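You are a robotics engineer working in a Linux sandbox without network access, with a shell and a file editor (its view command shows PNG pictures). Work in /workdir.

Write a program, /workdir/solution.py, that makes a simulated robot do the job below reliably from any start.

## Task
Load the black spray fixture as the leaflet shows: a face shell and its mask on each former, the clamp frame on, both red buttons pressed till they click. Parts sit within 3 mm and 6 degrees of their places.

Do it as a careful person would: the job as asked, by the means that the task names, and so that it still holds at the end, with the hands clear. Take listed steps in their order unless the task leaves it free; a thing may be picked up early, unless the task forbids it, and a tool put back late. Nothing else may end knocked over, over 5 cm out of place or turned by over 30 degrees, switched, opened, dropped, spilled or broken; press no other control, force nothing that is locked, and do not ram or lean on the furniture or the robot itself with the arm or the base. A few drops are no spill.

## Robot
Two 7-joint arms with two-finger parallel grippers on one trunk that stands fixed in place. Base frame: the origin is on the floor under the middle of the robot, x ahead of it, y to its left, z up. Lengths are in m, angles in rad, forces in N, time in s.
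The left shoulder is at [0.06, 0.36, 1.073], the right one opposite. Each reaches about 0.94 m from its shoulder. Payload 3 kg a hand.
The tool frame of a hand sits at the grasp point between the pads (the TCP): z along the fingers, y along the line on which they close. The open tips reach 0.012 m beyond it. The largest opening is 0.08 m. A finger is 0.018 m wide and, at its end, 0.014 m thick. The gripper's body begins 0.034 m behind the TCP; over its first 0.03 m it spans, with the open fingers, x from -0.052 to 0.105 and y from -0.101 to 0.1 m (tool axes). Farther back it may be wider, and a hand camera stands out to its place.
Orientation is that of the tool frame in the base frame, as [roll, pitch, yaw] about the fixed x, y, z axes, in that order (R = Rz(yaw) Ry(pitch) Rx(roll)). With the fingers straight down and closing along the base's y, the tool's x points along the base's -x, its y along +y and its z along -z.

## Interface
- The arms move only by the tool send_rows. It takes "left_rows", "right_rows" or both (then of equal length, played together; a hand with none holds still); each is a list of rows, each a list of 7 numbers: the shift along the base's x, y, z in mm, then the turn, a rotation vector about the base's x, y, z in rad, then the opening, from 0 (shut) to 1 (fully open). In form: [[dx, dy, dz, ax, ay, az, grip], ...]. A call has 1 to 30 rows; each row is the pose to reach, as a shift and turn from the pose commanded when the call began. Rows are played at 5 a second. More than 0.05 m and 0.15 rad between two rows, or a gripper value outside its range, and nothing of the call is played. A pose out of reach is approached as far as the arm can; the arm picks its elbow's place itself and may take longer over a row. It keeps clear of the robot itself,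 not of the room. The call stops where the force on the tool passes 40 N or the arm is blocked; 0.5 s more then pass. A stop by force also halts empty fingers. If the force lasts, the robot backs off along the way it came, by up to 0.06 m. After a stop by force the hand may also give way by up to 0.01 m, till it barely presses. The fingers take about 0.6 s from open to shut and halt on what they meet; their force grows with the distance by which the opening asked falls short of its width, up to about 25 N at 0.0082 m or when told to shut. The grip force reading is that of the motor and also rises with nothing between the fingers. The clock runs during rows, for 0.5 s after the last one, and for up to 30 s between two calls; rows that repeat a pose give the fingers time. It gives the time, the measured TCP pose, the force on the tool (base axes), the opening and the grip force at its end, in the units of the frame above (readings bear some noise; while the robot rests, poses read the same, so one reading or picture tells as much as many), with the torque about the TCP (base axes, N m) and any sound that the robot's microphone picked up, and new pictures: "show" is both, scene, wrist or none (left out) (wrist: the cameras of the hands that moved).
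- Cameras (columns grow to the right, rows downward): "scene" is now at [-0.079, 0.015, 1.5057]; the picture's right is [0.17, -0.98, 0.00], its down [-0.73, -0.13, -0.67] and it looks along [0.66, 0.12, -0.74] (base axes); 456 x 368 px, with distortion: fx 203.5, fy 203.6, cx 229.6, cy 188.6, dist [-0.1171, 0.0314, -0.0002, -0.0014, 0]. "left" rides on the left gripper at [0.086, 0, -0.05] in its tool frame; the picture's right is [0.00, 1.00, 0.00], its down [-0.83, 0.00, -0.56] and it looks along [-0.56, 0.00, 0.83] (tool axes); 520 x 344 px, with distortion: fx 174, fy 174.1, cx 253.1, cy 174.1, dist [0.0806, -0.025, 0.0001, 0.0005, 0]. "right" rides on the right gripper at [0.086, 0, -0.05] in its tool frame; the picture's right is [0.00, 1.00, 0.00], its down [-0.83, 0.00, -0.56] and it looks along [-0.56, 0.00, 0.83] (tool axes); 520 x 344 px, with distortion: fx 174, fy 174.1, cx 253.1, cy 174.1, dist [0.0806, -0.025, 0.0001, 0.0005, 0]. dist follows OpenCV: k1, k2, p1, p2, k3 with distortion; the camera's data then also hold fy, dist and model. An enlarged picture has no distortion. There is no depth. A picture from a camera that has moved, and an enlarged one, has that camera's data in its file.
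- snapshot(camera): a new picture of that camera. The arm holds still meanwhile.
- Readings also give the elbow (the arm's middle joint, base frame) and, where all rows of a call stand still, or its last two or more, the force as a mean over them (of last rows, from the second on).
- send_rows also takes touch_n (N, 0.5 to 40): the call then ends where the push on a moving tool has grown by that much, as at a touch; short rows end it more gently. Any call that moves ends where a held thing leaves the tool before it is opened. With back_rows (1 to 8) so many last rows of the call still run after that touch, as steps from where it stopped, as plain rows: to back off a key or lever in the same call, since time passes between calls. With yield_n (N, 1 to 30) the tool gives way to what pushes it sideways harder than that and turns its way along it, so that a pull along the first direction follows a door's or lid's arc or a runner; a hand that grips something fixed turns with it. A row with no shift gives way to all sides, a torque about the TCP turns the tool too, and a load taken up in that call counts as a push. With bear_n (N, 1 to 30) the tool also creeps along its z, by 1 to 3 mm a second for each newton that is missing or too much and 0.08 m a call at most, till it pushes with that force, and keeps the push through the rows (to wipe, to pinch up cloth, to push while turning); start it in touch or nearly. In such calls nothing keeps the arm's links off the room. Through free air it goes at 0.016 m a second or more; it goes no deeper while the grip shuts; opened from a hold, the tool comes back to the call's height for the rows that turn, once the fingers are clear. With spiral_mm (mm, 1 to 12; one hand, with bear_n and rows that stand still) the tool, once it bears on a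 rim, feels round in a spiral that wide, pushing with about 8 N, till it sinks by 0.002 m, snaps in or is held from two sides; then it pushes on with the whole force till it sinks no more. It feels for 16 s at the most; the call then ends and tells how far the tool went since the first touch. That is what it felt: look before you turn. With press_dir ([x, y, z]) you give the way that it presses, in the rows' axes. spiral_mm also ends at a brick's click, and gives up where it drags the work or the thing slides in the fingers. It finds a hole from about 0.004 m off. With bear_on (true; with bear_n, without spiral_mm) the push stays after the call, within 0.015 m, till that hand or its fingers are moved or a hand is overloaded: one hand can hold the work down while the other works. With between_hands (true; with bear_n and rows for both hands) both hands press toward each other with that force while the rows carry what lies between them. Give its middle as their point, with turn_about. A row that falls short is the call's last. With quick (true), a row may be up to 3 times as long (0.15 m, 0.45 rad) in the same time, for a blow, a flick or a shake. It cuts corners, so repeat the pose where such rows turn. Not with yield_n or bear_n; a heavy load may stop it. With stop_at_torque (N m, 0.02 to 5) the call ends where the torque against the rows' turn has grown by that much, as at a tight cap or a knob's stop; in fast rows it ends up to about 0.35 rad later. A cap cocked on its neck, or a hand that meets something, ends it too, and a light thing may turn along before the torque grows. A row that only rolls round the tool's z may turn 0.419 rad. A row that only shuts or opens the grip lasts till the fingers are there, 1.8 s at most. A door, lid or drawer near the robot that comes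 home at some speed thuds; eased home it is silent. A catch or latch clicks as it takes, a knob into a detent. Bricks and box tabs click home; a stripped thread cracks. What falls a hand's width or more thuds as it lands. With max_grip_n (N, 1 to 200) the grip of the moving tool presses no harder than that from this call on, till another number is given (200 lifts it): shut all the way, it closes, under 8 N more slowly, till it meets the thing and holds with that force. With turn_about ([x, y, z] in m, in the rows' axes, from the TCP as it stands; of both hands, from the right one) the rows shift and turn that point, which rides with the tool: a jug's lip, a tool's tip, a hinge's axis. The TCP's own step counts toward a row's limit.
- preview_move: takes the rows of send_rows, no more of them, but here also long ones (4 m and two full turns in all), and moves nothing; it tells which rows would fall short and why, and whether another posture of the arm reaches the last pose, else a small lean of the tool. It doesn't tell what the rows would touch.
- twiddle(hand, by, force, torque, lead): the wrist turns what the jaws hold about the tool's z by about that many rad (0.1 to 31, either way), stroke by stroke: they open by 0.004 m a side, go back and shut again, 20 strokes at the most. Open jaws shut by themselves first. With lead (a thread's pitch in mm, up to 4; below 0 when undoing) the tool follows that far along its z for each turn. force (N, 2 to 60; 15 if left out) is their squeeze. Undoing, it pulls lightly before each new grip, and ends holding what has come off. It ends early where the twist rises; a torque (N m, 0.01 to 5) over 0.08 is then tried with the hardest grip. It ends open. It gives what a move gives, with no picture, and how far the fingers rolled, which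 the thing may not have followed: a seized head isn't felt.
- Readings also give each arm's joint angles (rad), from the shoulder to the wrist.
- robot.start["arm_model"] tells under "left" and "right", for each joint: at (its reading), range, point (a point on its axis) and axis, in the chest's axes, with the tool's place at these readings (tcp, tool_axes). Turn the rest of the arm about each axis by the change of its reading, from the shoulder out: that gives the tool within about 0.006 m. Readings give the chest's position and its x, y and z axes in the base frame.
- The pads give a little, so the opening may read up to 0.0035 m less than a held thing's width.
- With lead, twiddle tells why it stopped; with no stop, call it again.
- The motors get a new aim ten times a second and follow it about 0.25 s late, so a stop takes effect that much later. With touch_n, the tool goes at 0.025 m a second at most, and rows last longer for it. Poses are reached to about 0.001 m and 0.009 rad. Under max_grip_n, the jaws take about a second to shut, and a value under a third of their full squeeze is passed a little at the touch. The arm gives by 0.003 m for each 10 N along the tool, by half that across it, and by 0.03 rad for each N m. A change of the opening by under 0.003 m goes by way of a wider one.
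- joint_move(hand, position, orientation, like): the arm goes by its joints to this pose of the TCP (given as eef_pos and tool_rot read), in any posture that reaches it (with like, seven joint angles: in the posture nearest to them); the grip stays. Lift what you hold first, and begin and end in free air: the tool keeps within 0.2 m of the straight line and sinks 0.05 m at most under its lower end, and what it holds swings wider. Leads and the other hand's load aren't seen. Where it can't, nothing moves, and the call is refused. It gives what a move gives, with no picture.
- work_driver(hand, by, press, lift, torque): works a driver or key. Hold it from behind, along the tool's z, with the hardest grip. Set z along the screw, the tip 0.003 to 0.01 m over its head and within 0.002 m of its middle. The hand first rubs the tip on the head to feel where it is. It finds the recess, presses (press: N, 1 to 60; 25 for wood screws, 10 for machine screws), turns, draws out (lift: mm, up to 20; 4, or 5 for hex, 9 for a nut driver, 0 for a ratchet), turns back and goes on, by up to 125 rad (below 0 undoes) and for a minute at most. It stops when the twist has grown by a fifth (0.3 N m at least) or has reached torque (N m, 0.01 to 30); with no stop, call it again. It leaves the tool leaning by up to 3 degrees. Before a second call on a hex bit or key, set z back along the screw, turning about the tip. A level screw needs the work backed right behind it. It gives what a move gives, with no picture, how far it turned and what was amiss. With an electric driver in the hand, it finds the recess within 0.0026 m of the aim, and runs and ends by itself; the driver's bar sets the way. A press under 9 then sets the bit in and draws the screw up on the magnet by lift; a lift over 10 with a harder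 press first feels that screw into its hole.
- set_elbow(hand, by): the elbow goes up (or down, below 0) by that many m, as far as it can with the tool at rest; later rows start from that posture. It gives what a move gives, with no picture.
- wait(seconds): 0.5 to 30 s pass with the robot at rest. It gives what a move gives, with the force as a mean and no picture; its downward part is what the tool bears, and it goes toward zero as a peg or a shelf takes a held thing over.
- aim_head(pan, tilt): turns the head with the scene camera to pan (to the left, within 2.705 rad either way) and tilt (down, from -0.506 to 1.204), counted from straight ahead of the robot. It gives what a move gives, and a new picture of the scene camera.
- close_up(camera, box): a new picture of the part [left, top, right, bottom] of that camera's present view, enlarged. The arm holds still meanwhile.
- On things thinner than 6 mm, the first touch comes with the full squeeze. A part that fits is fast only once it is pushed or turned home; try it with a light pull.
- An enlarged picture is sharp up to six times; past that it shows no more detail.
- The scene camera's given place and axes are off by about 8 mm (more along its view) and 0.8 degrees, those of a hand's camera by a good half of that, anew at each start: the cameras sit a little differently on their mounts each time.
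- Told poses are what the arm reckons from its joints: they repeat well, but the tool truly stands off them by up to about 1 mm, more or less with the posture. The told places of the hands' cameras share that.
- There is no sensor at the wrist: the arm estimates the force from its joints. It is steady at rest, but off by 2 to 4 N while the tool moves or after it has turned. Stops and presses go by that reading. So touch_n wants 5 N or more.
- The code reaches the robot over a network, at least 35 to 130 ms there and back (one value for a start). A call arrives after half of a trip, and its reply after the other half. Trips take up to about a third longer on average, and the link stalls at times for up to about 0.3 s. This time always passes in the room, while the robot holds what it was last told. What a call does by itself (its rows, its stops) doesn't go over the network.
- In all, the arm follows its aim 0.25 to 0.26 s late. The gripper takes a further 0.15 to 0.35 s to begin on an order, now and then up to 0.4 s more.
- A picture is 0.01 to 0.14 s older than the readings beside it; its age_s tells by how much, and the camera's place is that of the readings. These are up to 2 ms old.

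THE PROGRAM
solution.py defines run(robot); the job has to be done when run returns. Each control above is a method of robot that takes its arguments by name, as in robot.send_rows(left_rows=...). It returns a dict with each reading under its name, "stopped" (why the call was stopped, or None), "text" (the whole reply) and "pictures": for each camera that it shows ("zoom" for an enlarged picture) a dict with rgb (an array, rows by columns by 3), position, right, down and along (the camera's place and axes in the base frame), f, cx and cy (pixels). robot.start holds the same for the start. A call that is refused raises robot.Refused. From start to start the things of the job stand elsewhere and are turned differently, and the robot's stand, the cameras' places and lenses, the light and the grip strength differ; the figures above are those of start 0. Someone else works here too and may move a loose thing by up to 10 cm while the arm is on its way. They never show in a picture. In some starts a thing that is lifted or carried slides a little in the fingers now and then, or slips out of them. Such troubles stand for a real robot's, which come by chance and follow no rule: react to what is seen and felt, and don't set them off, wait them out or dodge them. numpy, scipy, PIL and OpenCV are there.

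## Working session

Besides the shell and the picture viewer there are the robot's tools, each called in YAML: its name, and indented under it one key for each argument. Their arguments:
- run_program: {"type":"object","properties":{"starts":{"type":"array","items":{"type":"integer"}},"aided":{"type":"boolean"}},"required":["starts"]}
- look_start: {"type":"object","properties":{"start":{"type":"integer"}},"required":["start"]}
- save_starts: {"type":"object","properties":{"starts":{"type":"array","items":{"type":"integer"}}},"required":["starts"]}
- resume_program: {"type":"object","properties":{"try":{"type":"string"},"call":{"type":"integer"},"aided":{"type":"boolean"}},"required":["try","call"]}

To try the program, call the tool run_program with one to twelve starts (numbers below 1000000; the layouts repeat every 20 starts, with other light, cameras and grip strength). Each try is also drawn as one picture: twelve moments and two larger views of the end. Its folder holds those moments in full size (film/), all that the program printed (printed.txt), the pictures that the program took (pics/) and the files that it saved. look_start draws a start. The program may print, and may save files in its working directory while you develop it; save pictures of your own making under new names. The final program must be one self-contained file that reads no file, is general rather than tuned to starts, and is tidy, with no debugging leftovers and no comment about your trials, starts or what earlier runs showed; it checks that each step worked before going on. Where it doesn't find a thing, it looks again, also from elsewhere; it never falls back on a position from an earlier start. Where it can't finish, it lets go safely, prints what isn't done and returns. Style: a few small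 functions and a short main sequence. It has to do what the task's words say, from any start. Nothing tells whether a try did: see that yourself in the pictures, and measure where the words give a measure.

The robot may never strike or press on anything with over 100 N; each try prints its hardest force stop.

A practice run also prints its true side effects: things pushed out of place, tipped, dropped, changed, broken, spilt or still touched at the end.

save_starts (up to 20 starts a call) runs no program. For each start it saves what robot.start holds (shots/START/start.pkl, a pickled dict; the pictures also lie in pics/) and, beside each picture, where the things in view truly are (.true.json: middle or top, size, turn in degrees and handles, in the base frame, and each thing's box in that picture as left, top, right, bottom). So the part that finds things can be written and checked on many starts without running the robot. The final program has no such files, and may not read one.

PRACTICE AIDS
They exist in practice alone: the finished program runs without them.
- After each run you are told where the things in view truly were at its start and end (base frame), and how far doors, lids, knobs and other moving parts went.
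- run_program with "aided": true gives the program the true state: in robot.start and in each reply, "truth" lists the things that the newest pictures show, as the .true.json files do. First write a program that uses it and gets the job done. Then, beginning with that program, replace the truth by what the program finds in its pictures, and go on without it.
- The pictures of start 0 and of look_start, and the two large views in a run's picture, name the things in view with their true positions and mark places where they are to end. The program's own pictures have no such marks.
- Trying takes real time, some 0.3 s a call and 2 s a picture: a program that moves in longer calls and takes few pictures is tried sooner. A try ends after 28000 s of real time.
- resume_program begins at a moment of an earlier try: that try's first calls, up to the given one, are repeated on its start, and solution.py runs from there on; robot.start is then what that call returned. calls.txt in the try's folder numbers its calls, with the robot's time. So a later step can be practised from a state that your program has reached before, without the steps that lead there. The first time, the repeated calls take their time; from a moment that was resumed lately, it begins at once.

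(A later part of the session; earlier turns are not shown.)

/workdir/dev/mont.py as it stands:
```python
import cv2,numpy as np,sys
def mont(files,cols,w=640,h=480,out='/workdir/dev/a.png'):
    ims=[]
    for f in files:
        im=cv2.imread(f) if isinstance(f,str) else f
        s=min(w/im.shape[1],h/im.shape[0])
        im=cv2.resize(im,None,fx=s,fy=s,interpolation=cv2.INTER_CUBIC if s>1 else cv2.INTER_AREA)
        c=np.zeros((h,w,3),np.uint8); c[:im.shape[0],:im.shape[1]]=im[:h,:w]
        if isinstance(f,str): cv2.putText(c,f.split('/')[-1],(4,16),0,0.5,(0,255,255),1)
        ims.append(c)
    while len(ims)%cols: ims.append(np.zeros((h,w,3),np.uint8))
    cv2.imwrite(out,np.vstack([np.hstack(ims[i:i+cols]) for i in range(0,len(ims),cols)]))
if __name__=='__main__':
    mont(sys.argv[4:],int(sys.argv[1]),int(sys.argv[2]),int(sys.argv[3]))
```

```bash
cd /workdir/dev; cat src/a_shapes.py; diff bak/src_037/e_parts.py src/e_parts.py; cat vis.py ls3.py ls4.py
```

```text
"""Load the spray fixture: face shells, masks, clamp frame and the two red buttons.

Things are found by fitting the edges of their shapes to pictures. A held part and the
fixture are measured in the same picture, so camera and arm errors cancel when it is seated.

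Frames: z is up in all of them. The fixture's origin is the middle of its plate's top, with x
toward the formers' brows and y along the row. A seated part has the fixture's axes and its
origin at its foot. A hand's origin is the TCP, with y along the jaws and the camera at -x.
"""
from copy import copy
from dataclasses import dataclass, replace
from functools import lru_cache, partial
from itertools import product

import cv2
import numpy as np
from numpy.linalg import inv, norm
from scipy.ndimage import gaussian_filter1d, maximum_filter
from scipy.spatial import ConvexHull
from scipy.spatial.transform import Rotation

MM = 0.001


class Trouble(Exception):
    """A step did not work."""


# ---------------------------------------------------------------- poses

def pose(place=(0, 0, 0), yaw=0.0, tilt=(0, 0)):
    T = np.eye(4)
    T[:3, :3] = (Rotation.from_rotvec([*tilt, 0]) * Rotation.from_rotvec([0, 0, yaw])).as_matrix()
    T[:3, 3] = place
    return T


def nudge(v):
    """The pose for a shift v[:3] and a rotation vector v[3:]."""
    T = pose(v[:3])
    T[:3, :3] = Rotation.from_rotvec(v[3:6]).as_matrix()
    return T


def raised(T, height):
    return pose((0, 0, height)) @ T


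def backed(T, distance):
    return T @ pose((0, 0, distance))


def apply(T, points):
    return np.asarray(points) @ T[:3, :3].T + T[:3, 3]


def unit(v):
    return v / (norm(v, axis=-1, keepdims=True) + 1e-12)


def wrap(angle):
    return (angle + np.pi) % (2 * np.pi) - np.pi


def yaw_of(T):
    return np.arctan2(T[1, 0] - T[0, 1], T[0, 0] + T[1, 1])


def tilt_of(T):
    return Rotation.from_matrix((T @ pose(yaw=-yaw_of(T)))[:3, :3]).as_rotvec()[:2]


def apart(A, B):
    return norm(A[:2, 3] - B[:2, 3])


# ---------------------------------------------------------------- shapes (drawn in mm)

def circle(r, x=0, y=0):
    a = np.linspace(0, 2 * np.pi, 24, endpoint=False)
    return np.c_[x + r * np.cos(a), y + r * np.sin(a)]


def rect(xs, ys):
    (x0, x1), (y0, y1) = sorted(xs), sorted(ys)
    return np.array([[x0, y0], [x1, y0], [x1, y1], [x0, y1]], float)


def face(r, y=0):
    """The outline of formers and shells: a triangle with corners of radius r."""
    side = np.pi / 2 + CHEEK
    corners = ((11.5, 9.7, 0, side), (-13.5, 0, side, 2 * np.pi - side), (11.5, -9.7, -side, 0))
    return np.array([(cx + r * np.cos(a), y + cy + r * np.sin(a))
                     for cx, cy, a0, a1 in corners for a in np.linspace(a0, a1, 7)])


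def loft(*layers):
    """A convex solid through outlines at rising heights; a single layer is a drawn line."""
    return np.array([np.c_[outline, np.full(len(outline), z)] for outline, z in layers]) * MM


def prism(outline, z0, z1):
    return loft((outline, z0), (outline, z1))


def peg(r, x, y, height, chamfer, rise):
    return loft((circle(r, x, y), 0), (circle(r, x, y), height - rise), (circle(r - chamfer, x, y), height))


class Shape:
    """Convex solids, and bold and faint lines on them, with sample points along all their edges."""

    def __init__(self, solids, lines=(), faint=(), step=2 * MM):
        edges, pieces = [], [*solids, *lines, *faint]
        for number, S in enumerate(pieces):
            after, up = np.roll(S, -1, 1), np.broadcast_to([0, 0, 1.0], S[:1].shape)
            side = unit(np.cross(after[:-1] - S[:-1] + after[1:] - S[1:], S[1:] - S[:-1]))
            faces = np.concatenate([-up, side, up])
            for group in ((S, after, faces[:-1], faces[1:]), (S[:-1], S[1:], side, np.roll(side, 1, 1))):
                edges.append(np.insert(np.concatenate(group, 2).reshape(-1, 12), 12, number, 1))
        edges = np.vstack(edges)
        length = norm(edges[:, 3:6] - edges[:, :3], axis=1)
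        count = np.ceil(length / step).astype(int).clip(1)
        along = np.concatenate([(np.arange(n) + 0.5) / n for n in count])[:, None]
        a, b, self.face1, self.face2, owner = np.split(np.repeat(edges, count, 0), [3, 6, 9, 12], 1)
        self.points, self.tangent, self.owner = a + along * (b - a), unit(b - a), owner[:, 0].astype(int)
        boldness = np.repeat((1, 3, 0.6), (len(solids), len(lines), len(faint)))
        self.weight = np.repeat(length / count, count) * boldness[self.owner]
        self.sharp = (self.face1 * self.face2).sum(1) < 0.86
        self.corners = np.vstack([S.reshape(-1, 3) for S in solids])
        self.middle = (self.corners.min(0) + self.corners.max(0)) / 2
        self.half, self.radius = self.corners[:, :2].max(0), norm(self.corners[:, :2], axis=1).max()
        middles = np.array([S.mean((0, 1)) for S in pieces])[self.owner]
        self.inside = (0.6 * self.points + 0.4 * middles)[self.owner < len(solids)]
        self.hulls = [np.unique(ConvexHull(S.reshape(-1, 3)).equations.round(6), axis=0) for S in solids]

    def hides(self, eye, points, owner=-1):
        """Which points lie behind one of the solids (other than their owner), seen from the eye."""
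        hidden = np.zeros(len(points), bool)
        for number, H in enumerate(self.hulls):
            start, end = (p @ H[:, :3].T + H[:, 3] + 0.1 * MM for p in (eye, points))
            cross = start / (start - end + 1e-15)
            enter = np.where(start > end, cross, 0).max(1).clip(0)
            leave = np.where(start <= end, cross, 1).min(1).clip(None, 1)
            hidden |= (enter < leave) & (owner != number)
        return hidden

    def seen(self, eye):
        """The samples on creases and on the silhouette that the eye sees."""
        front1, front2 = ((f * (eye - self.points)).sum(1) > 0 for f in (self.face1, self.face2))
        i = np.flatnonzero((front1 != front2) | (front1 & self.sharp))
        return i[~self.hides(eye, self.points[i], self.owner[i])]

    def moved(self, A, B):
        """The longest way that a corner goes from pose A to pose B."""
        return norm(apply(A, self.corners) - apply(B, self.corners), axis=1).max()

    def gap(self, points):
        """How far the nearest of these points is outside the solids, at least."""
        beyond = np.maximum(points - self.corners.max(0), self.corners.min(0) - points).max(1)
        near = points[beyond < 30 * MM]
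        return min((near @ H[:, :3].T + H[:, 3]).max(1).min() for H in self.hulls) if len(near) else beyond.min()


CHEEK = np.arctan2(9.7, 25)            # slant of a shell's sides
FORMERS = (102, 34, -34, -102)         # y of the formers, from the left
POSTS = (152, -152)
BOTH = (1, -1)

FIXTURE = Shape(
    [prism(rect((-54.8, 54.8), (-169.6, 169.6)), -12, 0)]
    + [loft((face(9.5, y), 0), (face(9.5, y), 6.4), (face(7, y), 10.2)) for y in FORMERS]
    + [peg(r, x, y, 30, 1.2, 2.5) for y in FORMERS for r, x in ((4.1, 41), (2.7, -41))]
    + [peg(4, 0, y, 45, 1.3, 1.7) for y in POSTS])
BOOTH = Shape(       # the fume booth's near side, with its controls
    [prism(rect((0, 428), (0, 90)), 0, 310)],
    [np.array([[(x, *point) for point in circle(r, y, z)]]) * MM
     for x, r, y, z in ((-16, 15, 43, 235), (-16, 15, 49, 148), (-16, 10, 43, 70))], step=6 * MM)
LEAFLET = Shape(
    [loft((rect((0, 193), (-210, 210)), 0), (rect((144, 147), (-210, 210)), 265))],
    [np.array([[(0.48 * v - 1, y, 0.88 * v) for v, y in rect(vs, (y0, y0 + 100))]]) * MM
     for vs in ((6, 139), (139, 271)) for y0 in (-200, -100, 0, 100)], step=8 * MM)


@lru_cache(None)
def hand_shape(opening_mm, bulk=False):
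    """Fingers, gripper body and wrist; its bulk also takes in the camera and the ways that the fingertips go."""
    half, solids = opening_mm / 2, []
    for s in BOTH:
        tip, knee, root = (rect((-w, w), (s * (half + a), s * (half + b)))
                           for w, a, b in ((9, -3.5 * bulk, 14.5), (10, 8, 15), (10.5, 12, 26.5)))
        solids += [prism(tip, -12, 36 if bulk else 7), loft((knee, 7), (root, 26)), prism(root, 26, 36)]
    solids += [loft((rect((-20, 20), (-101, 101)), 34), (rect((-32, 32), (-103, 103)), 125)),
               prism(rect((27, 52), (-17, 17)), 44, 90), prism(circle(52), 125, 300)]
    return Shape(solids + bulk * [prism(rect((-107, -68), (-16, 16)), 34, 75)], step=3 * MM)


def hand_bulk(opening):
    return hand_shape(round(opening / MM), True)


def mask_shape(holes):
    solids = [prism(rect((-33.9, 33.9), (-26.1, 26.1)), 13.6, 14.8)]
    solids += [loft(*((rect((-30, 30), (s * 24.8, s * y)), z) for y, z in ((26.3, 2.5), (26.3, 13.7), (25.8, 14.65))))
               for s in BOTH]
    solids += [prism(circle(8, s * 41), 0, 22) for s in BOTH]
    bores = [loft((circle(r, x), z)) for r, x in ((4.3, 41), (2.9, -41)) for z in (0, 22)]
    return Shape(solids, bores + [loft((hole, z)) for hole in holes for z in (13.6, 14.8)])


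def tray_shape(dx, dy):
    """The rim and the paper liner of a tray with these half sizes."""
    def wall(half, length, axes):
        return [loft(*((rect((s * (half - a), s * (half - b)), (8 - length, length - 8))[::axes, ::axes], z)
                       for a, b, z in ((7, 7.6, 2), (0, 5, 14)))) for s in BOTH]

    return Shape(wall(dx, dy, 1) + wall(dy, dx, -1), [loft((rect((16 - dx, dx - 16), (16 - dy, dy - 16)), 4))], step=4 * MM)


SEATING, MOVING, FLIPPING = range(3)      # what a grasp is good for
SQUARE, FLAT = np.pi / 2, (0, np.pi)
LEANS = np.arange(-7, 9) * np.pi / 8


@dataclass(eq=False)
class Grasp:
    pose: np.ndarray       # of the hand, in the part's frame
    width: float
    use: int
    flaw: float


def grasps(spots, z, waist, width, flaw=0.0, leans=LEANS, roll=0.0):
    """Grasps at (x, y, yaw) with the TCP at height z, each both ways round. At the waist's height
    they lean about the line of the jaws, and roll either way across it."""
    found = []
    for (x, y, yaw), flip, lean, askew in product(spots, FLAT, leans, {roll, -roll}):
        hand = pose(np.array([x, y, waist]) * MM, yaw + flip) @ pose(tilt=(0, lean)) @ pose(tilt=(askew, 0))
        use = MOVING if roll or flaw > 6 or 0.3 < abs(lean) < 3 else FLIPPING if lean > 3 else SEATING
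        found.append(Grasp(backed(hand, (z - waist) * MM), width * MM, use, flaw + 5 * (use == MOVING) + 2 * abs(np.sin(lean))))
    return found


TUMBLES = ((0, 0), (np.pi, 0), *(k * np.pi / 6 * np.array([np.cos(way), np.sin(way)])
                                 for k in range(1, 6) for way in np.arange(1 - k % 2, 12, 2) * np.pi / 6))


@dataclass(eq=False)
class Kind:
    name: str
    count: int
    shape: Shape
    colour: tuple          # logarithms of red and of blue over green
    symmetry: int = 1      # turns about z that leave it the same
    lies_at: float = 0     # usual height of its foot over the bench when loose
    seat: float = 0        # height of its foot over the fixture's plate when seated
    stroke: float = 0      # way from meeting its pins, former or posts down to the seat
    tumbles: tuple = TUMBLES[:1]     # tilts in which it is hunted for
    grasps: tuple = ()

    @property
    def small(self):
        return self.shape.radius < 0.1


CHEEKS = [(6.4, -s * 2, s * CHEEK) for s in BOTH]
SHELL_SPANS = ((CHEEKS, 43, 0), ([(-1, 0, SQUARE)], 50, 0.5), ([(11.5, 0, 0)], 44, 3),
               ([(-1, s * 4.8, SQUARE + s * CHEEK) for s in BOTH], 51.5, 3))
SHELL = Kind(
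    "face shell", 4,
    Shape([loft(*((face(r), z) for r, z in ((12.4, 0), (12.4, 13.2), (11.6, 15.3), (10.2, 16.5), (8, 17))))],
          [loft((face(10.4), 0))], [loft((face(12.4), 13.2))]),
    colour=(0, 0), lies_at=4 * MM, stroke=10 * MM, tumbles=TUMBLES,
    grasps=[grasp for spots, width, flaw in SHELL_SPANS
            for z, more, leans, roll in ((16, 0, LEANS, 0), (23, 2, FLAT, 0), (26.5, 6.5, FLAT, 0), (13, 4, FLAT, 0.35))
            for grasp in grasps(spots, z, 8.5, width + 8 * roll, flaw + more, leans, roll)]
    + grasps([(3, 0, k * np.pi / 6) for k in range(6)], 25.5, 8.5, 17, 5, [0], SQUARE))
ENDS = [(0, s * 19.5, SQUARE) for s in BOTH]
BOSSES = [(s * 41, 0, k * np.pi / 8) for s in BOTH for k in range(8)]
EYE_MASK = Kind(
    "brass eye mask", 2, mask_shape([circle(5.9, 9, s * 9) for s in BOTH]),
    colour=(0.17, -0.85), lies_at=4 * MM, seat=4.3 * MM, stroke=25.7 * MM, tumbles=TUMBLES,
    grasps=grasps(ENDS, 19, 12.5, 68, 0, (*LEANS, -0.2, 0.2)) + grasps(ENDS, 23, 14, 68, 3, (0, -0.2, 0.2))
    + grasps([(0, 0, 0)], 17, 10, 52.6, 0.5) + grasps(BOSSES, 28, 12.5, 16, 7, FLAT) + grasps(BOSSES, 30.3, 27, 16, 7, (-0.5, -0.25, 0.25, 0.5)))
MOUTH_MASK = replace(EYE_MASK, name="steel mouth mask", shape=mask_shape([circle(8.5, -10)]), colour=(0, 0))
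RAILS = [(s * 26.8, 0, SQUARE) for s in BOTH]
FRAME = Kind(
    "clamp frame", 1,
    Shape([prism(rect((s * 22.6, s * 31), (-139.7, 139.7)), 0, 14) for s in BOTH]
          + [prism(rect((-22.6, 22.6), (s * 132, s * 139.7)), 0, 14) for s in BOTH]
          + [prism(circle(13, 0, y), 0, 14) for y in POSTS],
          [loft((circle(4.35, 0, y), 14)) for y in POSTS]),
    colour=(-0.38, 0.33), symmetry=2, lies_at=12 * MM, seat=19 * MM, stroke=26 * MM, tumbles=[(0, t) for t in (0, 0.5, 1, 1.5)],
    grasps=grasps([(0, 0, SQUARE)], 15, 7, 62, 0, [0]) + grasps(RAILS, 15, 7, 8.4, 1, [0])
    + grasps([(0, s * 20, SQUARE) for s in BOTH], 19, 7, 62, 3, [0])
    + grasps(RAILS, 11, 7, 13, 2, [0], 0.5) + grasps(RAILS, 9, 7, 14, 2, [0], SQUARE))
SPOKES = [(0, 0, k * np.pi / 8) for k in range(8)]
BUTTON = Kind(
    "red button", 2, Shape([peg(12, 0, 0, 22, 3, 3)], [loft((circle(4.3), 0))]),
    colour=(1.15, 0.08), symmetry=16, seat=34.5 * MM, stroke=10.5 * MM, tumbles=[(t, 0) for t in (0, 0.5, SQUARE, 2.6, np.pi)],
    grasps=grasps(SPOKES, 18, 11, 24) + grasps(SPOKES, 24, 11, 24, 3))
TRAYS = [Kind("tray", 1, tray_shape(*half), colour=(0.05, -1.15), symmetry=2) for half in ((130, 95), (95, 77.5))]
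KINDS = (*TRAYS, SHELL, EYE_MASK, MOUTH_MASK, FRAME, BUTTON)

# What the leaflet shows, in its order: each part with the y of its place on the fixture.
STEPS = ([(SHELL, y) for y in FORMERS] + [(EYE_MASK, y) for y in FORMERS[:2]]
         + [(MOUTH_MASK, y) for y in FORMERS[2:]] + [(FRAME, 0)] + [(BUTTON, y) for y in POSTS])

85,87c85,87
< def hints(tiles, kind, tilts):
<     """Distinct rough poses of a part in these views, the likeliest first, each with the view."""
<     step, kept = 3 * MM if kind.shape.radius < 0.1 else 4.5 * MM, []
---
> def hints(bench, tiles, kind, tilts, span=0.16):
>     """Distinct rough poses of a further part in these views, the likeliest first, each with the view."""
>     step, kept = 3 * MM if kind.small else 4.5 * MM, []
90c90
<             for score, T in scan(view, kind, raised(middle, kind.lies_at), 0.16, step, 10, tilt)]
---
>             for score, T in scan(view, kind, raised(middle, kind.lies_at), span, step, 10, tilt) if is_new(bench, kind, T)]
109c109
<         for T, _ in hints(bench.latest, kind, kind.tumbles[:1])[:15]:
---
>         for T, _ in hints(bench, bench.latest, kind, kind.tumbles[:1])[:15]:
113,119d112
< def slide(views, shape, T, eye):
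<     """Move a rough pose toward the eye that saw it, to where it best suits other views."""
<     ray = unit(eye - T[:3, 3])
<     return max((pose(ray * way) @ T for way in np.arange(-12, 80, 4) * MM),
<                key=lambda T: sum(match(view, shape, T, blur=1.5 * MM) for view in views))
< 
< 
125c118
<             for yaw, over, tip in product(FLAT[:1 + (kind.symmetry == 1)], FLAT[:1 + (kind is not FRAME)], tips)]
---
>             for yaw, over, tip in product(FLAT[:1 + (kind.symmetry == 1)], FLAT, tips)]
134a128,137
> def slide(bench, kind, views, hinted):
>     """Move rough poses toward the eyes that saw them, to where they best suit these views; the likeliest come first."""
>     def score(T):
>         return sum(match(view, kind.shape, T, blur=1.5 * MM) for view in views)
> 
>     slid = [max((pose(unit((eye.pose - T)[:3, 3]) * way) @ T for way in np.arange(-12, 80, 4) * MM), key=score)
>             for T, eye in hinted]
>     return sorted(slid, key=lambda T: -score(T) - 0.3 * can_rest(bench, kind, T))
> 
> 
138,139c141,144
<         return (likeness(views, kind, T, bench.things()) * (1 + 0.15 * norm(kind.colour)) - 0.2 * (not can_rest(bench, kind, T))
<                 + 0.03 * (abs(T[2, 2]) > 0.998) + 0.06 * (T[2, 2] < -0.3))
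---
>         score = likeness(views, kind, T, bench.things()) * (1 + 0.15 * norm(kind.colour))
>         if T[2, 2] < -0.1:
>             score += -0.2 if kind is FRAME else 0.06 * (score > 0.8)      # the frame is the same either way up
>         return score + 0.03 * (abs(T[2, 2]) > 0.998) - 0.2 * (not can_rest(bench, kind, T))
152a158,165
> def examine(bench, kind, place, hinted):
>     """The pose of a part near a place, however it lies, from two closer views; None if they show none."""
>     views = [hand_view(bench, patch(place, *kind.shape.radius + (0.05, 0.03)), s * 0.11) for s in BOTH]
>     middle, rest = raised(place, (bench.fixture - place)[2, 3]), [view.without(bench.things()) for view in views]
>     fresh = hints(bench, [(middle, view) for view in rest], kind, kind.tumbles, 0.04) if kind.small else []
>     return identify(bench, kind, views, slide(bench, kind, views, hinted[:14]) + slide(bench, kind, rest, fresh[:40])[:8])
> 
> 
159,160c172,173
<     yield hints(tiles, kind, kind.tumbles)
<     yield [(p.pose, bench.head) for p in bench.traces if p.kind is kind]
---
>     yield hints(bench, tiles, kind, kind.tumbles)
>     yield [(p.pose, bench.head) for p in bench.traces if p.kind is kind and is_new(bench, kind, p.pose)]
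163,164c176,177
<         yield hints(tiles, kind, kind.tumbles[:1])
<         yield hints(tiles, kind, kind.tumbles[1:])
---
>         yield hints(bench, tiles, kind, kind.tumbles[:1])
>         yield hints(bench, tiles, kind, kind.tumbles[1:])
168c181
<     """Find the parts of a kind that were moved or fell, however they lie, by two closer views of each likely place."""
---
>     """Find the parts of a kind that were moved or fell, going first to likely places that were not searched yet."""
174c187
<         rest = sorted((h for h in rest if is_new(bench, kind, h[0])), key=lambda h: sum(at(T, h) for T in searched))
---
>         rest.sort(key=lambda h: sum(at(T, h) for T in searched))
180,181d192
<             views = [hand_view(bench, patch(place, *kind.shape.radius + (0.05, 0.03)), s * 0.11) for s in BOTH]
<             T = identify(bench, kind, views, [slide(views, kind.shape, T, view.pose[:3, 3]) for T, view in here[:14]])
183c194
<             if T is not None:
---
>             if (T := examine(bench, kind, place, here)) is not None:
from st import *
import os
def visits():
    out=[]
    for run in sorted(glob.glob('/workdir/runs/02[79]*')+glob.glob('/workdir/runs/0[34]*')):
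        if not os.path.exists(run+'/log.txt'): continue
        name=os.path.basename(run)
        for l in open(run+'/log.txt'):
            m=re.search(r'\[(\d+), (\d+)\]   place (NONE)? .* t([\d.]+)\) (\S+) (\S+) middle \[(.*?)\]',l)
            if m: out.append((name,int(m[1]),not m[3],float(m[4]),np.array(m[7].split(),float)/1000))
    return out
def case(name,n):
    (v0,items,others,names),(v1,*_)=loadov(name,n),loadov(name,n+1)
    b=state(sorted(glob.glob('/workdir/runs/%s/state_*.pkl'%name))[0])
    b.parts=[Part(next(k for k in KINDS if k.shape is s),T) for s,T in others[1:]]
    return b,next(k for k in KINDS if k.shape is items[0][0]),[v0,v1],items[0][1]
if __name__=='__main__':
    V=visits(); print(len(V),sum(v[2] for v in V))
    print([(v[0][:3]+v[0][9:],v[1],round(v[3])) for v in V if v[2] and v[3]>5])
    for i,v in enumerate(V):
        if not v[2]:
            nxt=next((w for w in V[i+1:] if w[0]==v[0] and w[2]),None)
            if nxt and norm((nxt[4]-v[4])[:2])<0.045: print('missed?',v[0],v[1],'->',nxt[1],nxt[3],((nxt[4]-v[4])*1000).round())
from ls2 import *
import core

if len(sys.argv)>2:
    rng=np.random.default_rng(1); neg=[k for k,v in V.items() if not v[2] and k not in hard]; keys=[neg[i] for i in rng.permutation(len(neg))[:70]]
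for key in keys[int(sys.argv[1])::2]:
    b,kind,views,R=case(*key); R=P(hard[key]) if key in hard else R
    it=iter(views); core.hand_view=lambda *a: next(it); t=time.time()
    T=examine(b,kind,pose(V[key][4]),[])
    print(key[0][:3]+key[0][9:],key[1],kind.name[:5],'%.0f'%np.degrees(norm(tilt_of(R))),None if T is None else '%.1f mm '%(kind.shape.moved(T,R)/MM)+six(T)+' %.2f'%likeness(views,kind,T,b.things()),'%.0f s'%(time.time()-t),flush=True)
from ls2 import *
K=[('037_start63',143),('037_start63',264),('037_start63',159),('037_start63',497),('037_start76',88),('037_start76',92),('037_start76',108),('037_start76',122),('037_start76',188),('037_start76',204),('029_start44',82),('037_start73',164),('037_start73',160),('037_start73',128)]
if __name__=='__main__':
  out={}
  for key in K[int(sys.argv[1])::2]:
    b,kind,views,R=case(*key); R=P(hard[key]) if key in hard else R; place=pose(V[key][4])
    middle=raised(place,(b.fixture-place)[2,3]); rest=[v.without(b.things()) for v in views]
    fresh=hints(b,[(middle,v) for v in rest],kind,kind.tumbles,0.04); rows=[]
    for h in fresh[:40]:
        T=slide(rest,kind,[h])[0]
        s=[match(v,kind.shape,T,blur=1.5*MM) for v in rest]
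        F=[locate(kind.shape,views,T,sg,w)[0] for sg,w in (((4*MM,4*MM,.1,.2),(3,2,*WIDTHS)),((8*MM,8*MM,1,1),np.geomspace(5,.5,14)))]
        rows.append((*s,discount(T),can_rest(b,kind,T),*[x for f in F for x in (dist(kind,f,R)/MM,likeness(views,kind,f,b.things()),can_rest(b,kind,f))]))
    out[key]=np.array(rows,float); pickle.dump(out,open('ls4_%s.pkl'%sys.argv[1],'wb'))
```

```bash
cd /workdir/dev; cat ls2.py ov.py t_dbg.py t_drop.py t_blind.py; ls /workdir/runs | tail -12; grep -l LEANT /workdir/runs/042*/log.txt; grep -n "place \|Trouble\|LEANT\|INJ\|drop" /workdir/runs/042_start83/log.txt | cut -c1-220 | head -70
```

```text
from vis import *
def ring(ts,n): return [(t*np.cos(w),t*np.sin(w)) for t in ts for w in np.arange(n)*2*np.pi/n]
def P(s):
    a,b=s.strip('[]').split('|'); return nudge(np.r_[np.array(a.split(),float)/1000,np.radians(np.array(b.split(),float))])
V={(v[0],v[1]):v for v in visits()}
A='[644.8 168.6 772.7|-10 27 10]';S='[488.5 -54.2 781.7|-58 -39 -7]';B='[495.6 167.5 788.9|125 -2 -128]'
hard={('037_start63',143):A,('037_start63',159):A,('037_start63',264):'[649.9 151.6 765.8|9 29 68]',('037_start76',88):S,('037_start76',92):S,('037_start76',108):S,('029_start54',98):B,('029_start54',106):B,('037_start73',160):'[509.2 51.4 776.7|27 12 4]'}
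keys=list(hard)+[k for k,v in V.items() if v[2] and 9<v[3]<170]
def dist(kind,T,R):
    if kind is BUTTON: return norm(middle_of(kind,T)-middle_of(kind,R))+0.012*(1-abs(T[:3,2]@R[:3,2])**2)**.5
    return min(kind.shape.moved(X,R) for X in variants(kind,T)[::5])
if __name__=='__main__':
  for key in keys[int(sys.argv[1])::2]:
    b,kind,views,R=case(*key); R=P(hard[key]) if key in hard else R; row=[]
    middle=pose((*V[key][4][:2],b.on_bench(0,0,12*MM)[2,3]))
    for tilts in (kind.tumbles,[(0,0),(np.pi,0)]+ring((0.5,1.05,1.57,2.1,2.6),8),[(0,0),(np.pi,0)]+ring((0.55,1.25,1.9,2.6),12)):
        t=time.time()
        H=[h for h in hints([(middle,v) for v in views],kind,tilts,0.04) if is_new(b,kind,h[0])][:60]
        G=[slide(views,kind.shape,T,v.pose[:3,3]) for T,v in H]
        sc=np.array([sum(match(v,kind.shape,T,blur=1.5*MM) for v in views) for T in G]); D=np.array([dist(kind,T,R) for T in G])/MM
        o=np.argsort(-sc); good=np.flatnonzero(D[o]<13)
        row.append('%s/%s best8 %.0f %.0fs'%(np.flatnonzero(D<13)[:1],good[:1],D[o[:8]].min(),time.time()-t))
    print(key[0][:3]+key[0][9:],key[1],kind.name[:5],'%.0f'%np.degrees(norm(tilt_of(R))),' | '.join(row),flush=True)
from lab import *
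a=sys.argv[1:]; raw='raw' in a; a=[x for x in a if x!='raw']
ns=list(map(int,a[1:])); c=min(len(ns),2 if len(ns)<=4 else 3)
showov(a[0],ns,c,780 if c<=2 else 520,540 if c<=2 else 374,raw)


# ---- development hooks
import time, pickle, os
np.set_printoptions(precision=2,suppress=True,linewidth=170)
T0=time.time(); os.makedirs('ov',exist_ok=True); NOV=[0]
SHAPES={id(k.shape):k.name for k in KINDS}; SHAPES.update({id(FIXTURE):'fixture',id(TRAYS[0].shape):'tray0',id(TRAYS[1].shape):'tray1',id(BOOTH):'booth',id(LEAFLET):'leaflet'})
def say(*a): print('%4.0f'%(time.time()-T0),*a,flush=True)
def six(D): return '[%s|%s]'%(' '.join('%.1f'%v for v in D[:3,3]/MM),' '.join('%.1f'%v for v in np.degrees(Rotation.from_matrix(D[:3,:3]).as_rotvec())))
def where(T): return '(%.4f %.4f %.4f y%.0f t%.1f)'%(*T[:3,3],np.degrees(yaw_of(T)),np.degrees(norm(tilt_of(T))))
def keep(tag,v,items,others=()):
    NOV[0]+=1
    d=dict(v.__dict__); d['rgb']=v.rgb.astype(np.uint8); d['heed']=np.uint8(v.heed); d['blockers']=[(next((o for o in range(0,82) if hand_shape(o) is s),None),T) for s,T in v.blockers]
    pickle.dump((tag,d,[(SHAPES[id(s)],T) for s,T in items],[(SHAPES[id(s)],T) for s,T in others]),open('ov/%03d_%s.pkl'%(NOV[0],tag),'wb'))
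    return NOV[0]
_spot=spot
def spot(bench,views,kind,guess,span,others=()):
    T=_spot(bench,views,kind,guess,span,others)
    n=[keep('spot',view,[(kind.shape,guess if T is None else T)],others) for view in views]
    say(n,'spot',kind.name,'NONE '+where(guess) if T is None else where(T)+' d'+six(inv(guess)@T)+' m%.2f'%min(match(v,kind.shape,T,others) for v in views))
    return T
_views_of=views_of; LASTV=[None]
def views_of(*a):
    LASTV[0]=_views_of(*a); return LASTV[0]
_measure=measure
def measure(bench,hold):
    g=hold.hand
    try: return _measure(bench,hold)
    finally:
        P=hold.arm.at@inv(hold.hand); sh=hold.part.kind.shape
        n=[keep('meas',v,[(sh,P),(FIXTURE,bench.fixture)],bench.seated()) for v in LASTV[0]]
        say(n,'  meas shift',six(inv(hold.hand)@g),'part-goal',six(inv(hold.goal)@P),'m',' '.join('%.2f/%.2f'%(match(v,sh,P),match(v,FIXTURE,bench.fixture,bench.seated()+[(sh,P)])) for v in LASTV[0]))
_move=Arm.move
def move(self,*g,**o):
    ok=_move(self,*g,**o); r=self.reply
    snd=[l for l in r['text'].split('\n') if any(w in l.lower() for w in ('thud','sound','heard','crack'))]
    if not ok or snd or VERBOSE[0]: say('   move',self.side,'ok' if ok else 'STOP %s'%str(r['stopped']).replace('the force on the tool changed by as much as was asked; the commanded pose now lies on the row\'s line, as far along as the tool got','touch'),'miss',six(inv(g[-1])@self.at),'F',self.force,'w%.1f'%(self.width/MM),snd or '')
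    return ok
Arm.move=move; VERBOSE=[0]
_read=Arm.read
def read(self,r):
    _read(self,r)
    for l in r['text'].split('\n'):
        if 'lean' in l: say('LEANT',l,where(self.at),r[self.side+'_joint angles'])
Arm.read=read
_straighten=Arm.straighten
def straighten(self):
    q,T,c=self.reply[self.side+'_joint angles'],self.at,self.reply['clock']; _straighten(self)
    say('  straighten',self.side,where(T),np.array(q),'->',np.array(self.reply[self.side+'_joint angles']),'%.1f s'%(self.reply['clock']-c),self.reply['stopped'] or '')
Arm.straighten=straighten
_lower=lower
def lower(hold):
    say('  before lower',six(inv(hold.goal)@hold.arm.at@inv(hold.hand)))
    r=_lower(hold); say('  lower',r,six(inv(hold.goal)@hold.arm.at@inv(hold.hand)),'F',hold.arm.force); return r
_grip=grip
def grip(hold):
    say('grip',hold.part.kind.name,hold.arm.side,'grasp',six(hold.hand),'at',where(hold.part.pose))
    r=_grip(hold); say('  width %.1f'%(hold.arm.width/MM),'clock',hold.arm.reply['clock'],np.array(hold.arm.reply[hold.arm.side+'_joint angles']),'in-plane',np.array(hold.arm.roll(hold.arm.at))); return r
_press=press
def press(*a):
    VERBOSE[0]=1
    try: return _press(*a)
    finally: VERBOSE[0]=0
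_load=load; NL=[0]
def load(b,kind,y):
    NL[0]+=1; save_state(b,NL[0]); say('LOAD',NL[0],kind.name,y,'clock',max(a.reply['clock'] for a in b.arms)); return _load(b,kind,y)
_let_go=let_go
def let_go(b):
    save_state(b,'t%d'%NL[0]); say('LETGO clock',max(a.reply['clock'] for a in b.arms),[where(a.at) for a in b.arms]); return _let_go(b)
SH={v:k for k,v in SHAPES.items()}
def save_state(b,name):
    d=dict(F=b.fixture,furn=[T for s,T in b.furniture],corr=[a.correction for a in b.arms],hc=b.head_correction,head={k:v for k,v in b.head.__dict__.items()},parts=[(KINDS.index(p.kind),p.pose,p.seated) for p in b.parts],
           mount=[a.mount for a in b.arms],wide=[a.wide.__dict__ for a in b.arms],sh=[(a.shoulder,a.roll_range) for a in b.arms],clock=max(a.reply['clock'] for a in b.arms))
    if str(name)[0]=='t': d['latest']=[(T,dict(v.__dict__,rgb=np.uint8(v.rgb),heed=1)) for T,v in b.latest]
    pickle.dump(d,open('state_%s.pkl'%name,'wb'))
def load_state(robot,path):
    d=pickle.load(open(path,'rb')); b=Bench.__new__(Bench); b.robot=robot; b.arms=[]; b.hold=None
    def mk(x): v=View.__new__(View); v.__dict__.update(x); v.heed=1; return v
    r=robot.wait(seconds=0.5)
    for i,side in enumerate(('left','right')):
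        a=Arm.__new__(Arm); a.robot,a.side=robot,side; a.shoulder,a.roll_range=d['sh'][i]; a.senses=np.array([(-1,1),(1,-1)][i]); a.clicks=0; a.read(r); a.opening=a.width; a.wide=mk(d['wide'][i]); a.mount=d['mount'][i]; a.correction=d['corr'][i]; b.arms.append(a)
    b.head=mk(d['head']); b.head_correction=d['hc']; b.fixture=d['F']; b.furniture=list(zip((BOOTH,LEAFLET),d['furn'])); b.parts=[Part(KINDS[k],T,s) for k,T,s in d['parts']]
    b.traces=[]; b.searched={}
    b.latest=[]
    for T,w in d.get('latest',()):
        v=mk(w); v.rgb=np.float32(v.rgb); b.latest.append((T,v))
    return b
_hand_view=hand_view; HV=[]
def hand_view(*a):
    v=_hand_view(*a); HV.append(v); return v
_identify=identify
def identify(b,kind,views,guesses):
    t=time.time(); T=_identify(b,kind,views,guesses); R=guesses[0] if T is None else T
    ns=[keep('hunt',v,[(kind.shape,R)],b.things()) for v in views]; pickle.dump(guesses,open('ov/guess%03d.pk'%ns[0],'wb'))
    say(ns,'  place','NONE' if T is None else '',where(R),' '.join('%.2f'%match(v,kind.shape,R,b.things()) for v in views),'middle',apply(R,kind.shape.middle)/MM,'%.0f s'%(time.time()-t)); return T
_hunt=hunt
_leads=leads; HUNTING=[0]
def leads(b,kind):
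    HUNTING[0]=1
    for i,r in enumerate(_leads(b,kind)): say('STAGE',i,kind.name,len(r),'hints'); yield r
_hints=hints; NH=[0]
def hints(b,tiles,kind,tilts,*a):
    r=_hints(b,tiles,kind,tilts,*a)
    if HUNTING[0] and not a: say('HUNT',kind.name,'hand' if tiles[0][1].blockers else 'head'); say('  tiles',[keep('tile',v,[(kind.shape,T) for T,w in r[:20] if w is v]) for _,v in tiles])
    return r
_relay=relay
def relay(b,parts): say('RELAY'); return _relay(b,parts)
_hand_over=hand_over
def hand_over(b,hold,place):
    global locate
    L=locate
    def locate(shape,views,guess,*a,**k):
        T,f=L(shape,views,guess,*a,**k); say([keep('ho',v,[(shape,T)]) for v in views],'  handover fit',six(inv(guess)@T),'%.2f'%f,[round(float(match(v,shape,T)),2) for v in views]); return T,f
    try: return _hand_over(b,hold,place)
    finally: locate=L
_inspect=inspect
def inspect(b):
    global match
    M=match; out=[]; V=[]
    def match(v,shape,*a,**k): r=M(v,shape,*a,**k); out.append('%s %.2f'%(SHAPES[id(shape)][:5],r)); V[:]=[v]; return r
    try: return _inspect(b)
    finally: match=M; say('INSPECT',[keep('insp',v,b.seated()) for v in V],*out)
_choose=choose
def choose(*a):
    t=time.time(); r=_choose(*a)
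    if time.time()-t>3: say('  choose took %.0f s'%(time.time()-t))
    return r

RNG=np.random.default_rng(int(time.time()*1000)%100000); DROPS=[0]
PDROP={'face shell':0.1,'brass eye mask':0.3,'steel mouth mask':0.4,'clamp frame':0.6,'red button':0.4}
_carry=carry
def carry(b,hold,goal):
    arm=hold.arm
    if DROPS[0]>=3 or hold.origin is hold.goal or FIXTURE.gap(apply(inv(b.fixture),[hold.goal[:3,3]]))>0.03 or RNG.random()>PDROP[hold.part.kind.name]: return _carry(b,hold,goal)
    DROPS[0]+=1
    def go(*goals,**o):
        del arm.go
        ps=arm.path(arm.at,goals,o['step']); k=RNG.integers(3,len(ps)); h=RNG.uniform(0,0.04)*(hold.part.kind is SHELL); ps=[raised(T,h*min(1,i/4)) for i,T in enumerate(ps)]
        if k>3: arm.move(*ps[:k-3],step=0.02)
        rows=[[*((T-arm.at)[:3,3]/MM),*Rotation.from_matrix(T[:3,:3]@arm.at[:3,:3].T).as_rotvec(),0 if i<1 else 1] for i,T in enumerate(ps[k-3:k+3])]
        arm.read(b.robot.send_rows(**{arm.side+'_rows':np.array(rows).tolist()})); say('DROP',hold.part.kind.name,k,len(ps),where(arm.at))
        arm.opening=0.08; arm.move(raised(arm.at,0.02)); arm.jaws(0)
        raise Trouble('injected drop')
    arm.go=go
    return _carry(b,hold,goal)

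BLIND=[0,0]
_grip2=grip
def grip(hold):
    if BLIND[0]<2 and hold.origin is not hold.goal and RNG.random()<0.12:
        BLIND[0]+=1; BLIND[1]=RNG.random()<0.5; say('DROP none, blind',hold.part.kind.name,where(hold.part.pose),'no trace' if BLIND[1] else '')
        raise Trouble('injected loss of sight')
    return _grip2(hold)
_hunt2=hunt
def hunt(b,kind):
    if BLIND[1]: b.traces=[]; BLIND[1]=0
    return _hunt2(b,kind)
038_start509
039_start504
040_start504
041_start500
041_start504
041_start508
042_start120
042_start134
042_start83
042_start84
042_start91
042_start96
/workdir/runs/042_start134/log.txt
44: 340 Trouble: injected loss of sight
60: 418 [42, 43]   place NONE (0.2758 0.2307 0.8158 y-0 t0.0) 0.36 0.47 middle [274.85 230.68 824.31] 5 s
61: 482 [44, 45]   place  (0.3024 0.2934 0.7806 y-103 t89.1) 0.86 0.82 middle [310.86 294.39 780.53] 22 s
77: 590 Trouble: a face shell is not where it was
92: 698 [67, 68]   place  (0.3023 0.5056 0.7780 y10 t88.5) 0.75 0.66 middle [310.82 505.46 779.16] 20 s
98: 744 Trouble: a face shell is not where it was
113: 970 [85, 86]   place  (0.3023 0.3031 0.7848 y-24 t89.0) 0.85 0.82 middle [310.78 303.56 785.88] 43 s
118:1015 Trouble: a face shell is not where it was
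133:1129 [103, 104]   place  (0.3025 0.5070 0.7677 y121 t88.6) 0.62 0.71 middle [311.02 506.17 767.37] 16 s
139:1167 Trouble: a face shell is not where it was
154:1282 [121, 122]   place NONE (0.3076 0.5472 0.7871 y123 t120.0) 0.37 0.00 middle [300.08 545.96 783.24] 25 s
155:1334 [123, 124]   place  (0.3025 0.5124 0.7695 y129 t89.0) 0.75 0.71 middle [311.01 511.71 769.04] 14 s
162:1388 Trouble: a face shell is not where it was
177:1543 [142, 143]   place NONE (0.3150 0.5396 0.7818 y76 t150.0) 0.20 0.00 middle [318.92 537.57 774.46] 34 s
178:1589 [144, 145]   place NONE (0.3076 0.5472 0.7871 y123 t120.0) 0.38 0.00 middle [300.08 545.96 783.24] 4 s
179:1650 [146, 147]   place  (0.3024 0.4783 0.7746 y-145 t88.9) 0.80 0.82 middle [310.9  478.91 773.96] 26 s
185:1691 Trouble: a face shell is not where it was
200:1809 [164, 165]   place NONE (0.3051 0.5049 0.7757 y-0 t60.0) 0.01 0.08 middle [312.01 504.85 780.86] 22 s
201:1870 [166, 167]   place NONE (0.3016 0.5491 0.7929 y-114 t120.0) 0.37 0.00 middle [293.93 549.14 789.07] 10 s
202:1936 [168, 169]   place  (0.3024 0.4171 0.7801 y-32 t89.1) 0.80 0.81 middle [310.84 417.63 781.11] 21 s
208:2005 Trouble: a face shell is not where it was
223:2144 [186, 187]   place  (0.3025 0.5101 0.7681 y-126 t88.7) 0.74 0.74 middle [311.04 510.86 767.72] 12 s
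229:2190 Trouble: a face shell is not where it was
```

```bash
cd /workdir/dev; python3 ov.py 042_start83 67 68
```

```text
(no output)
```

View /workdir/dev/a.png

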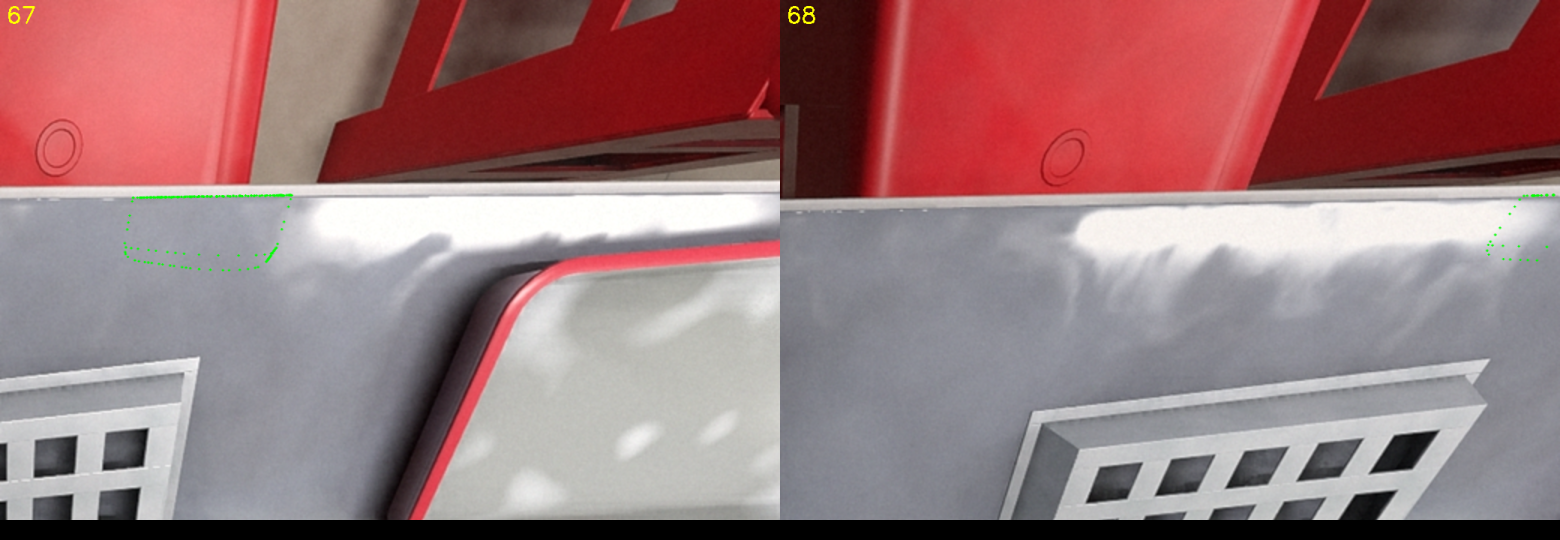

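```bash
cd /workdir/dev; grep -n -B12 -A6 LEANT /workdir/runs/042_start134/log.txt | cut -c1-260 | head -60; grep -n "place \|Trouble\|DROP\|STAGE" /workdir/runs/042_start134/log.txt | cut -c1-170 | head -70; cat st.py lab.py
```

```text
227-2754   straighten left (0.3300 0.4801 1.1230 y-0 t0.3) [-0.42 -0.86  0.    2.67  0.    1.32 -0.42] -> [-0.42 -0.86  0.01  2.67  0.    1.32 -0.42] 0.7 s 
228-2761 INSPECT [162] face  0.95 brass 0.79 brass 0.78 steel 0.69
229-2761 LOAD 14 steel mouth mask -102 clock 982.2
230-2772   straighten left (0.4908 0.4493 0.9469 y88 t11.6) [-0.87 -0.18  0.72  2.6  -0.13  0.63  1.49] -> [-0.43 -0.14  0.28  2.6  -0.27  0.65  1.58] 1.5 s 
231-2777 [163] spot steel mouth mask (0.4927 0.4850 0.7547 y-2 t0.1) d[0.1 -0.1 -0.1|-0.0 -0.0 0.1] m0.86
232-2786 [164] spot steel mouth mask (0.4925 0.4854 0.7548 y-2 t0.1) d[-0.2 0.3 0.1|0.0 -0.0 0.1] m0.82
233-2786 grip steel mouth mask left grasp [-0.0 -20.8 18.9|9.0 -9.0 89.7] at (0.4925 0.4854 0.7548 y-2 t0.1)
234-2796   width 67.3 clock 999.1 [-0.26  0.38 -0.02  2.52 -0.79  0.26  2.02] in-plane [0.24 1.3 ]
235-2819 [165]   meas shift [-0.7 0.4 0.6|0.0 0.2 0.1] part-goal [-0.4 -0.3 33.5|-0.2 -0.3 -0.2] m 0.75/0.67
236-2823   before lower [-0.0 0.8 28.4|0.2 0.2 0.0]
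237-2831   lower True [-0.2 0.2 0.2|0.0 -0.0 -0.1] F [-0.8  1.1  2.3]
238-2838 [166] spot steel mouth mask (0.4910 -0.0017 0.7670 y-0 t0.1) d[0.7 0.5 -0.0|-0.1 -0.1 -0.1] m0.80
239:2849 LEANT the left wrist leant on something, up to 60 N (0.2020 0.5180 1.1068 y-3 t97.2) [1.377, 0.463, -1.73, 2.52, -0.475, 2.166, -0.78]
240-2849   straighten left (0.3304 0.4798 1.1224 y0 t0.2) [ 2.04  1.   -2.62  2.65  0.43  1.45 -0.87] -> [ 1.38  0.46 -1.73  2.52 -0.47  2.17 -0.78] 2.8 s stopped (left hand): the force on the tool passed its limit at 40 N (the readings are from after the stop
241:2854 LEANT the left wrist leant on something, up to 15 N (0.4191 0.2701 1.0201 y-0 t0.2) [2.171, 1.105, -2.051, 2.618, 0.939, 1.384, -0.508]
242-2864   straighten left (0.3297 0.4806 1.1221 y-0 t0.5) [ 1.95  1.05 -2.57  2.64  0.49  1.48 -0.94] -> [-0.45 -0.86  0.02  2.68  0.02  1.32 -0.45] 6.0 s 
243-2868 INSPECT [167] brass 0.79 brass 0.78 steel 0.69 steel 0.66
244-2868 LOAD 15 clamp frame 0 clock 1038.9
245-2876   straighten left (0.6230 0.1450 0.9530 y82 t0.5) [-0.33  0.4   0.75  1.98 -0.34  0.9   2.03] -> [ 0.41  0.3  -0.04  1.98  0.02  0.87  1.79] 2.0 s 
246-2882 [168, 169] spot clamp frame (0.6231 0.1464 0.7625 y172 t0.4) d[-0.4 -0.1 -0.1|0.0 0.1 -0.2] m0.82
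247-2892 [170, 171] spot clamp frame (0.6232 0.1464 0.7624 y172 t0.4) d[-0.1 -0.0 -0.1|-0.0 0.1 0.0] m0.78
67: 473 DROP none, blind brass eye mask (0.4943 0.4008 0.7548 y4 t0.1) no trace
68: 473 Trouble: injected loss of sight
81: 532 STAGE 0 brass eye mask 0 hints
82: 532 STAGE 1 brass eye mask 0 hints
85: 560 STAGE 2 brass eye mask 4 hints
86: 627 [56, 57]   place  (0.4949 0.4003 0.7546 y4 t0.6) 0.87 0.85 middle [494.82 400.4  765.63] 34 s
91: 670 DROP none, blind brass eye mask (0.4941 0.4011 0.7546 y4 t0.0) 
92: 670 Trouble: injected loss of sight
105: 815 STAGE 0 brass eye mask 3 hints
106: 950 [74, 75]   place NONE (0.4581 0.5135 0.7961 y127 t120.0) 0.24 0.18 middle [454.36 504.69 790.63] 48 s
107: 950 STAGE 1 brass eye mask 1 hints
108:1048 [76, 77]   place  (0.4950 0.4003 0.7547 y4 t0.6) 0.87 0.84 middle [494.92 400.4  765.67] 29 s
115:1119 DROP brass eye mask 11 21 (0.4910 0.2926 0.8315 y92 t0.3)
116:1122 Trouble: injected drop
129:1232 STAGE 0 brass eye mask 137 hints
130:1349 [94, 95]   place  (0.4956 0.3199 0.7506 y3 t0.2) 0.86 0.87 middle [495.53 319.94 761.6 ] 45 s
137:1429 DROP brass eye mask 7 16 (0.4931 0.2343 0.8319 y91 t0.4)
138:1432 Trouble: injected drop
151:1586 STAGE 0 brass eye mask 117 hints
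152:1702 [112, 113]   place  (0.4936 0.2993 0.7510 y2 t0.7) 0.84 0.84 middle [493.53 299.38 761.99] 42 s
159:1778 DROP brass eye mask 5 15 (0.4918 0.2843 0.8325 y-88 t11.5)
160:1782 Trouble: injected drop
173:1924 STAGE 0 brass eye mask 127 hints
174:2081 [130, 131]   place  (0.4935 0.2994 0.7507 y2 t0.7) 0.86 0.85 middle [493.55 299.56 761.73] 60 s
204:2379 Trouble: a steel mouth mask is not where it was
215:2521 STAGE 0 steel mouth mask 147 hints
216:2618 [156, 157]   place  (0.5488 0.4014 0.7545 y172 t0.5) 0.73 0.81 middle [548.78 401.5  765.46] 25 s
from lab import *
def state(path):
    d=pickle.load(open(path,'rb')); b=Bench.__new__(Bench); b.arms=[]; b.hold=b.wanted=None
    for i,side in enumerate(('left','right')):
        a=Arm.__new__(Arm); a.side=side; a.shoulder,a.roll_range=d['sh'][i]; a.at=rest_pose(a); b.arms.append(a)
    b.fixture=d['F']; b.furniture=list(zip((BOOTH,LEAFLET),d['furn'])); b.parts=[Part(KINDS[k],T,s) for k,T,s in d['parts']]
    return b
def six(D): return '[%s|%s]'%(' '.join('%.1f'%v for v in D[:3,3]/MM),' '.join('%.0f'%v for v in np.degrees(Rotation.from_matrix(D[:3,:3]).as_rotvec())))
def table(b,part,goal,lean=1,arms=(0,)):
    for a in (b.arms[i] for i in arms):
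        for g in part.kind.grasps:
            if g.use<=lean:
                H=part.pose@g.pose; o=g.width+GAP
                print(a.side,six(g.pose),'yaw %.0f flaw %.1f'%(np.degrees(yaw_of(H)),g.flaw),'reach',a.reaches(H),'margin %.2f'%a.roll_margin(H),'things %.1f furn %.1f'%(clearance(H,o,b.things(but=part))/MM,clearance(H,o,b.furniture)/MM),'awk %.1f + %.1f'%(awkwardness(b,a,part,H,o),awkwardness(b,a,part,goal@g.pose,o)))
import re,pickle,glob,sys,time,json
from core import *
from mont import mont
np.set_printoptions(precision=3,suppress=True,linewidth=170)
NAMES={'white face shell':SHELL,'brass eye mask':EYE_MASK,'steel mouth mask':MOUTH_MASK,'blue clamp frame':FRAME,'red clamp button':BUTTON}
HALF={SHELL:.0085,EYE_MASK:.011,MOUTH_MASK:.011,FRAME:.007,BUTTON:.011}
def truths():
    out={};cur=None
    for l in open('/workdir/dev/truths.txt'):
        if l.startswith('START'): cur=out.setdefault(int(l.split()[1]),[]);continue
        m=re.match(r'\s+(.*?) \[(.*?)\] \[(.*?)\] (\S+) ',l)
        if m and m[1] in NAMES:
            k=NAMES[m[1]];p=np.array(eval(m[2]));p[2]-=HALF[k]
            cur.append((k,pose(p,np.radians(float(m[4])+90))))
    return out
TR=truths()
def mkview(d):
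    v=View.__new__(View);v.__dict__.update(d);v.heed=np.float32(d.get("heed",1))*np.ones((*v.rgb.shape[:2],1),np.float32);return v
def surveys():
    for f in sorted(glob.glob('/workdir/runs/*/survey.pkl')):
        n=int(f.split('start')[1].split('/')[0]);d=pickle.load(open(f,'rb'))
        yield n,d['F'],d['furn'],[(T,mkview(v)) for T,v in d['views']]
def draw(v,items,scale=2,others=()):
    im=cv2.resize(v.rgb[...,::-1].astype(np.uint8),None,fx=scale,fy=scale,interpolation=cv2.INTER_CUBIC)
    for n,(s,T) in enumerate(items):
        _,uv,_=v.project(s,inv(v.pose)@T,400,others)
        for u in uv: cv2.circle(im,tuple(np.round(((u+.5)*scale-.5)*16).astype(int)),16,[(0,255,0),(255,0,255),(0,255,255)][n%3],-1,cv2.LINE_AA,4)
    return im
BYNAME={k.name:k.shape for k in KINDS}; BYNAME.update(tray0=TRAYS[0].shape,tray1=TRAYS[1].shape); BYNAME.update(fixture=FIXTURE,booth=BOOTH,leaflet=LEAFLET)
KIND={k.name:k for k in KINDS}
def loadov(run,n):
    f=glob.glob('/workdir/runs/%s*/ov/%03d_*.pkl'%(run,n))[0]
    tag,d,items,others=pickle.load(open(f,'rb'))
    d['rgb']=d['rgb'].astype(np.float32); d['blockers']=[(hand_shape(o),T) for o,T in d['blockers']]
    return mkview(d),[(BYNAME[s],T) for s,T in items],[(BYNAME[s],T) for s,T in others],[s for s,T in items]
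def showov(run,ns,cols=3,w=520,h=374,raw=False):
    ims=[]
    for n in ns:
        v,items,others,_=loadov(run,n); im=draw(v,[] if raw else items,2,others); cv2.putText(im,str(n),(8,30),0,1,(0,255,255),2); ims.append(im)
    mont(ims,cols,w,h)
```

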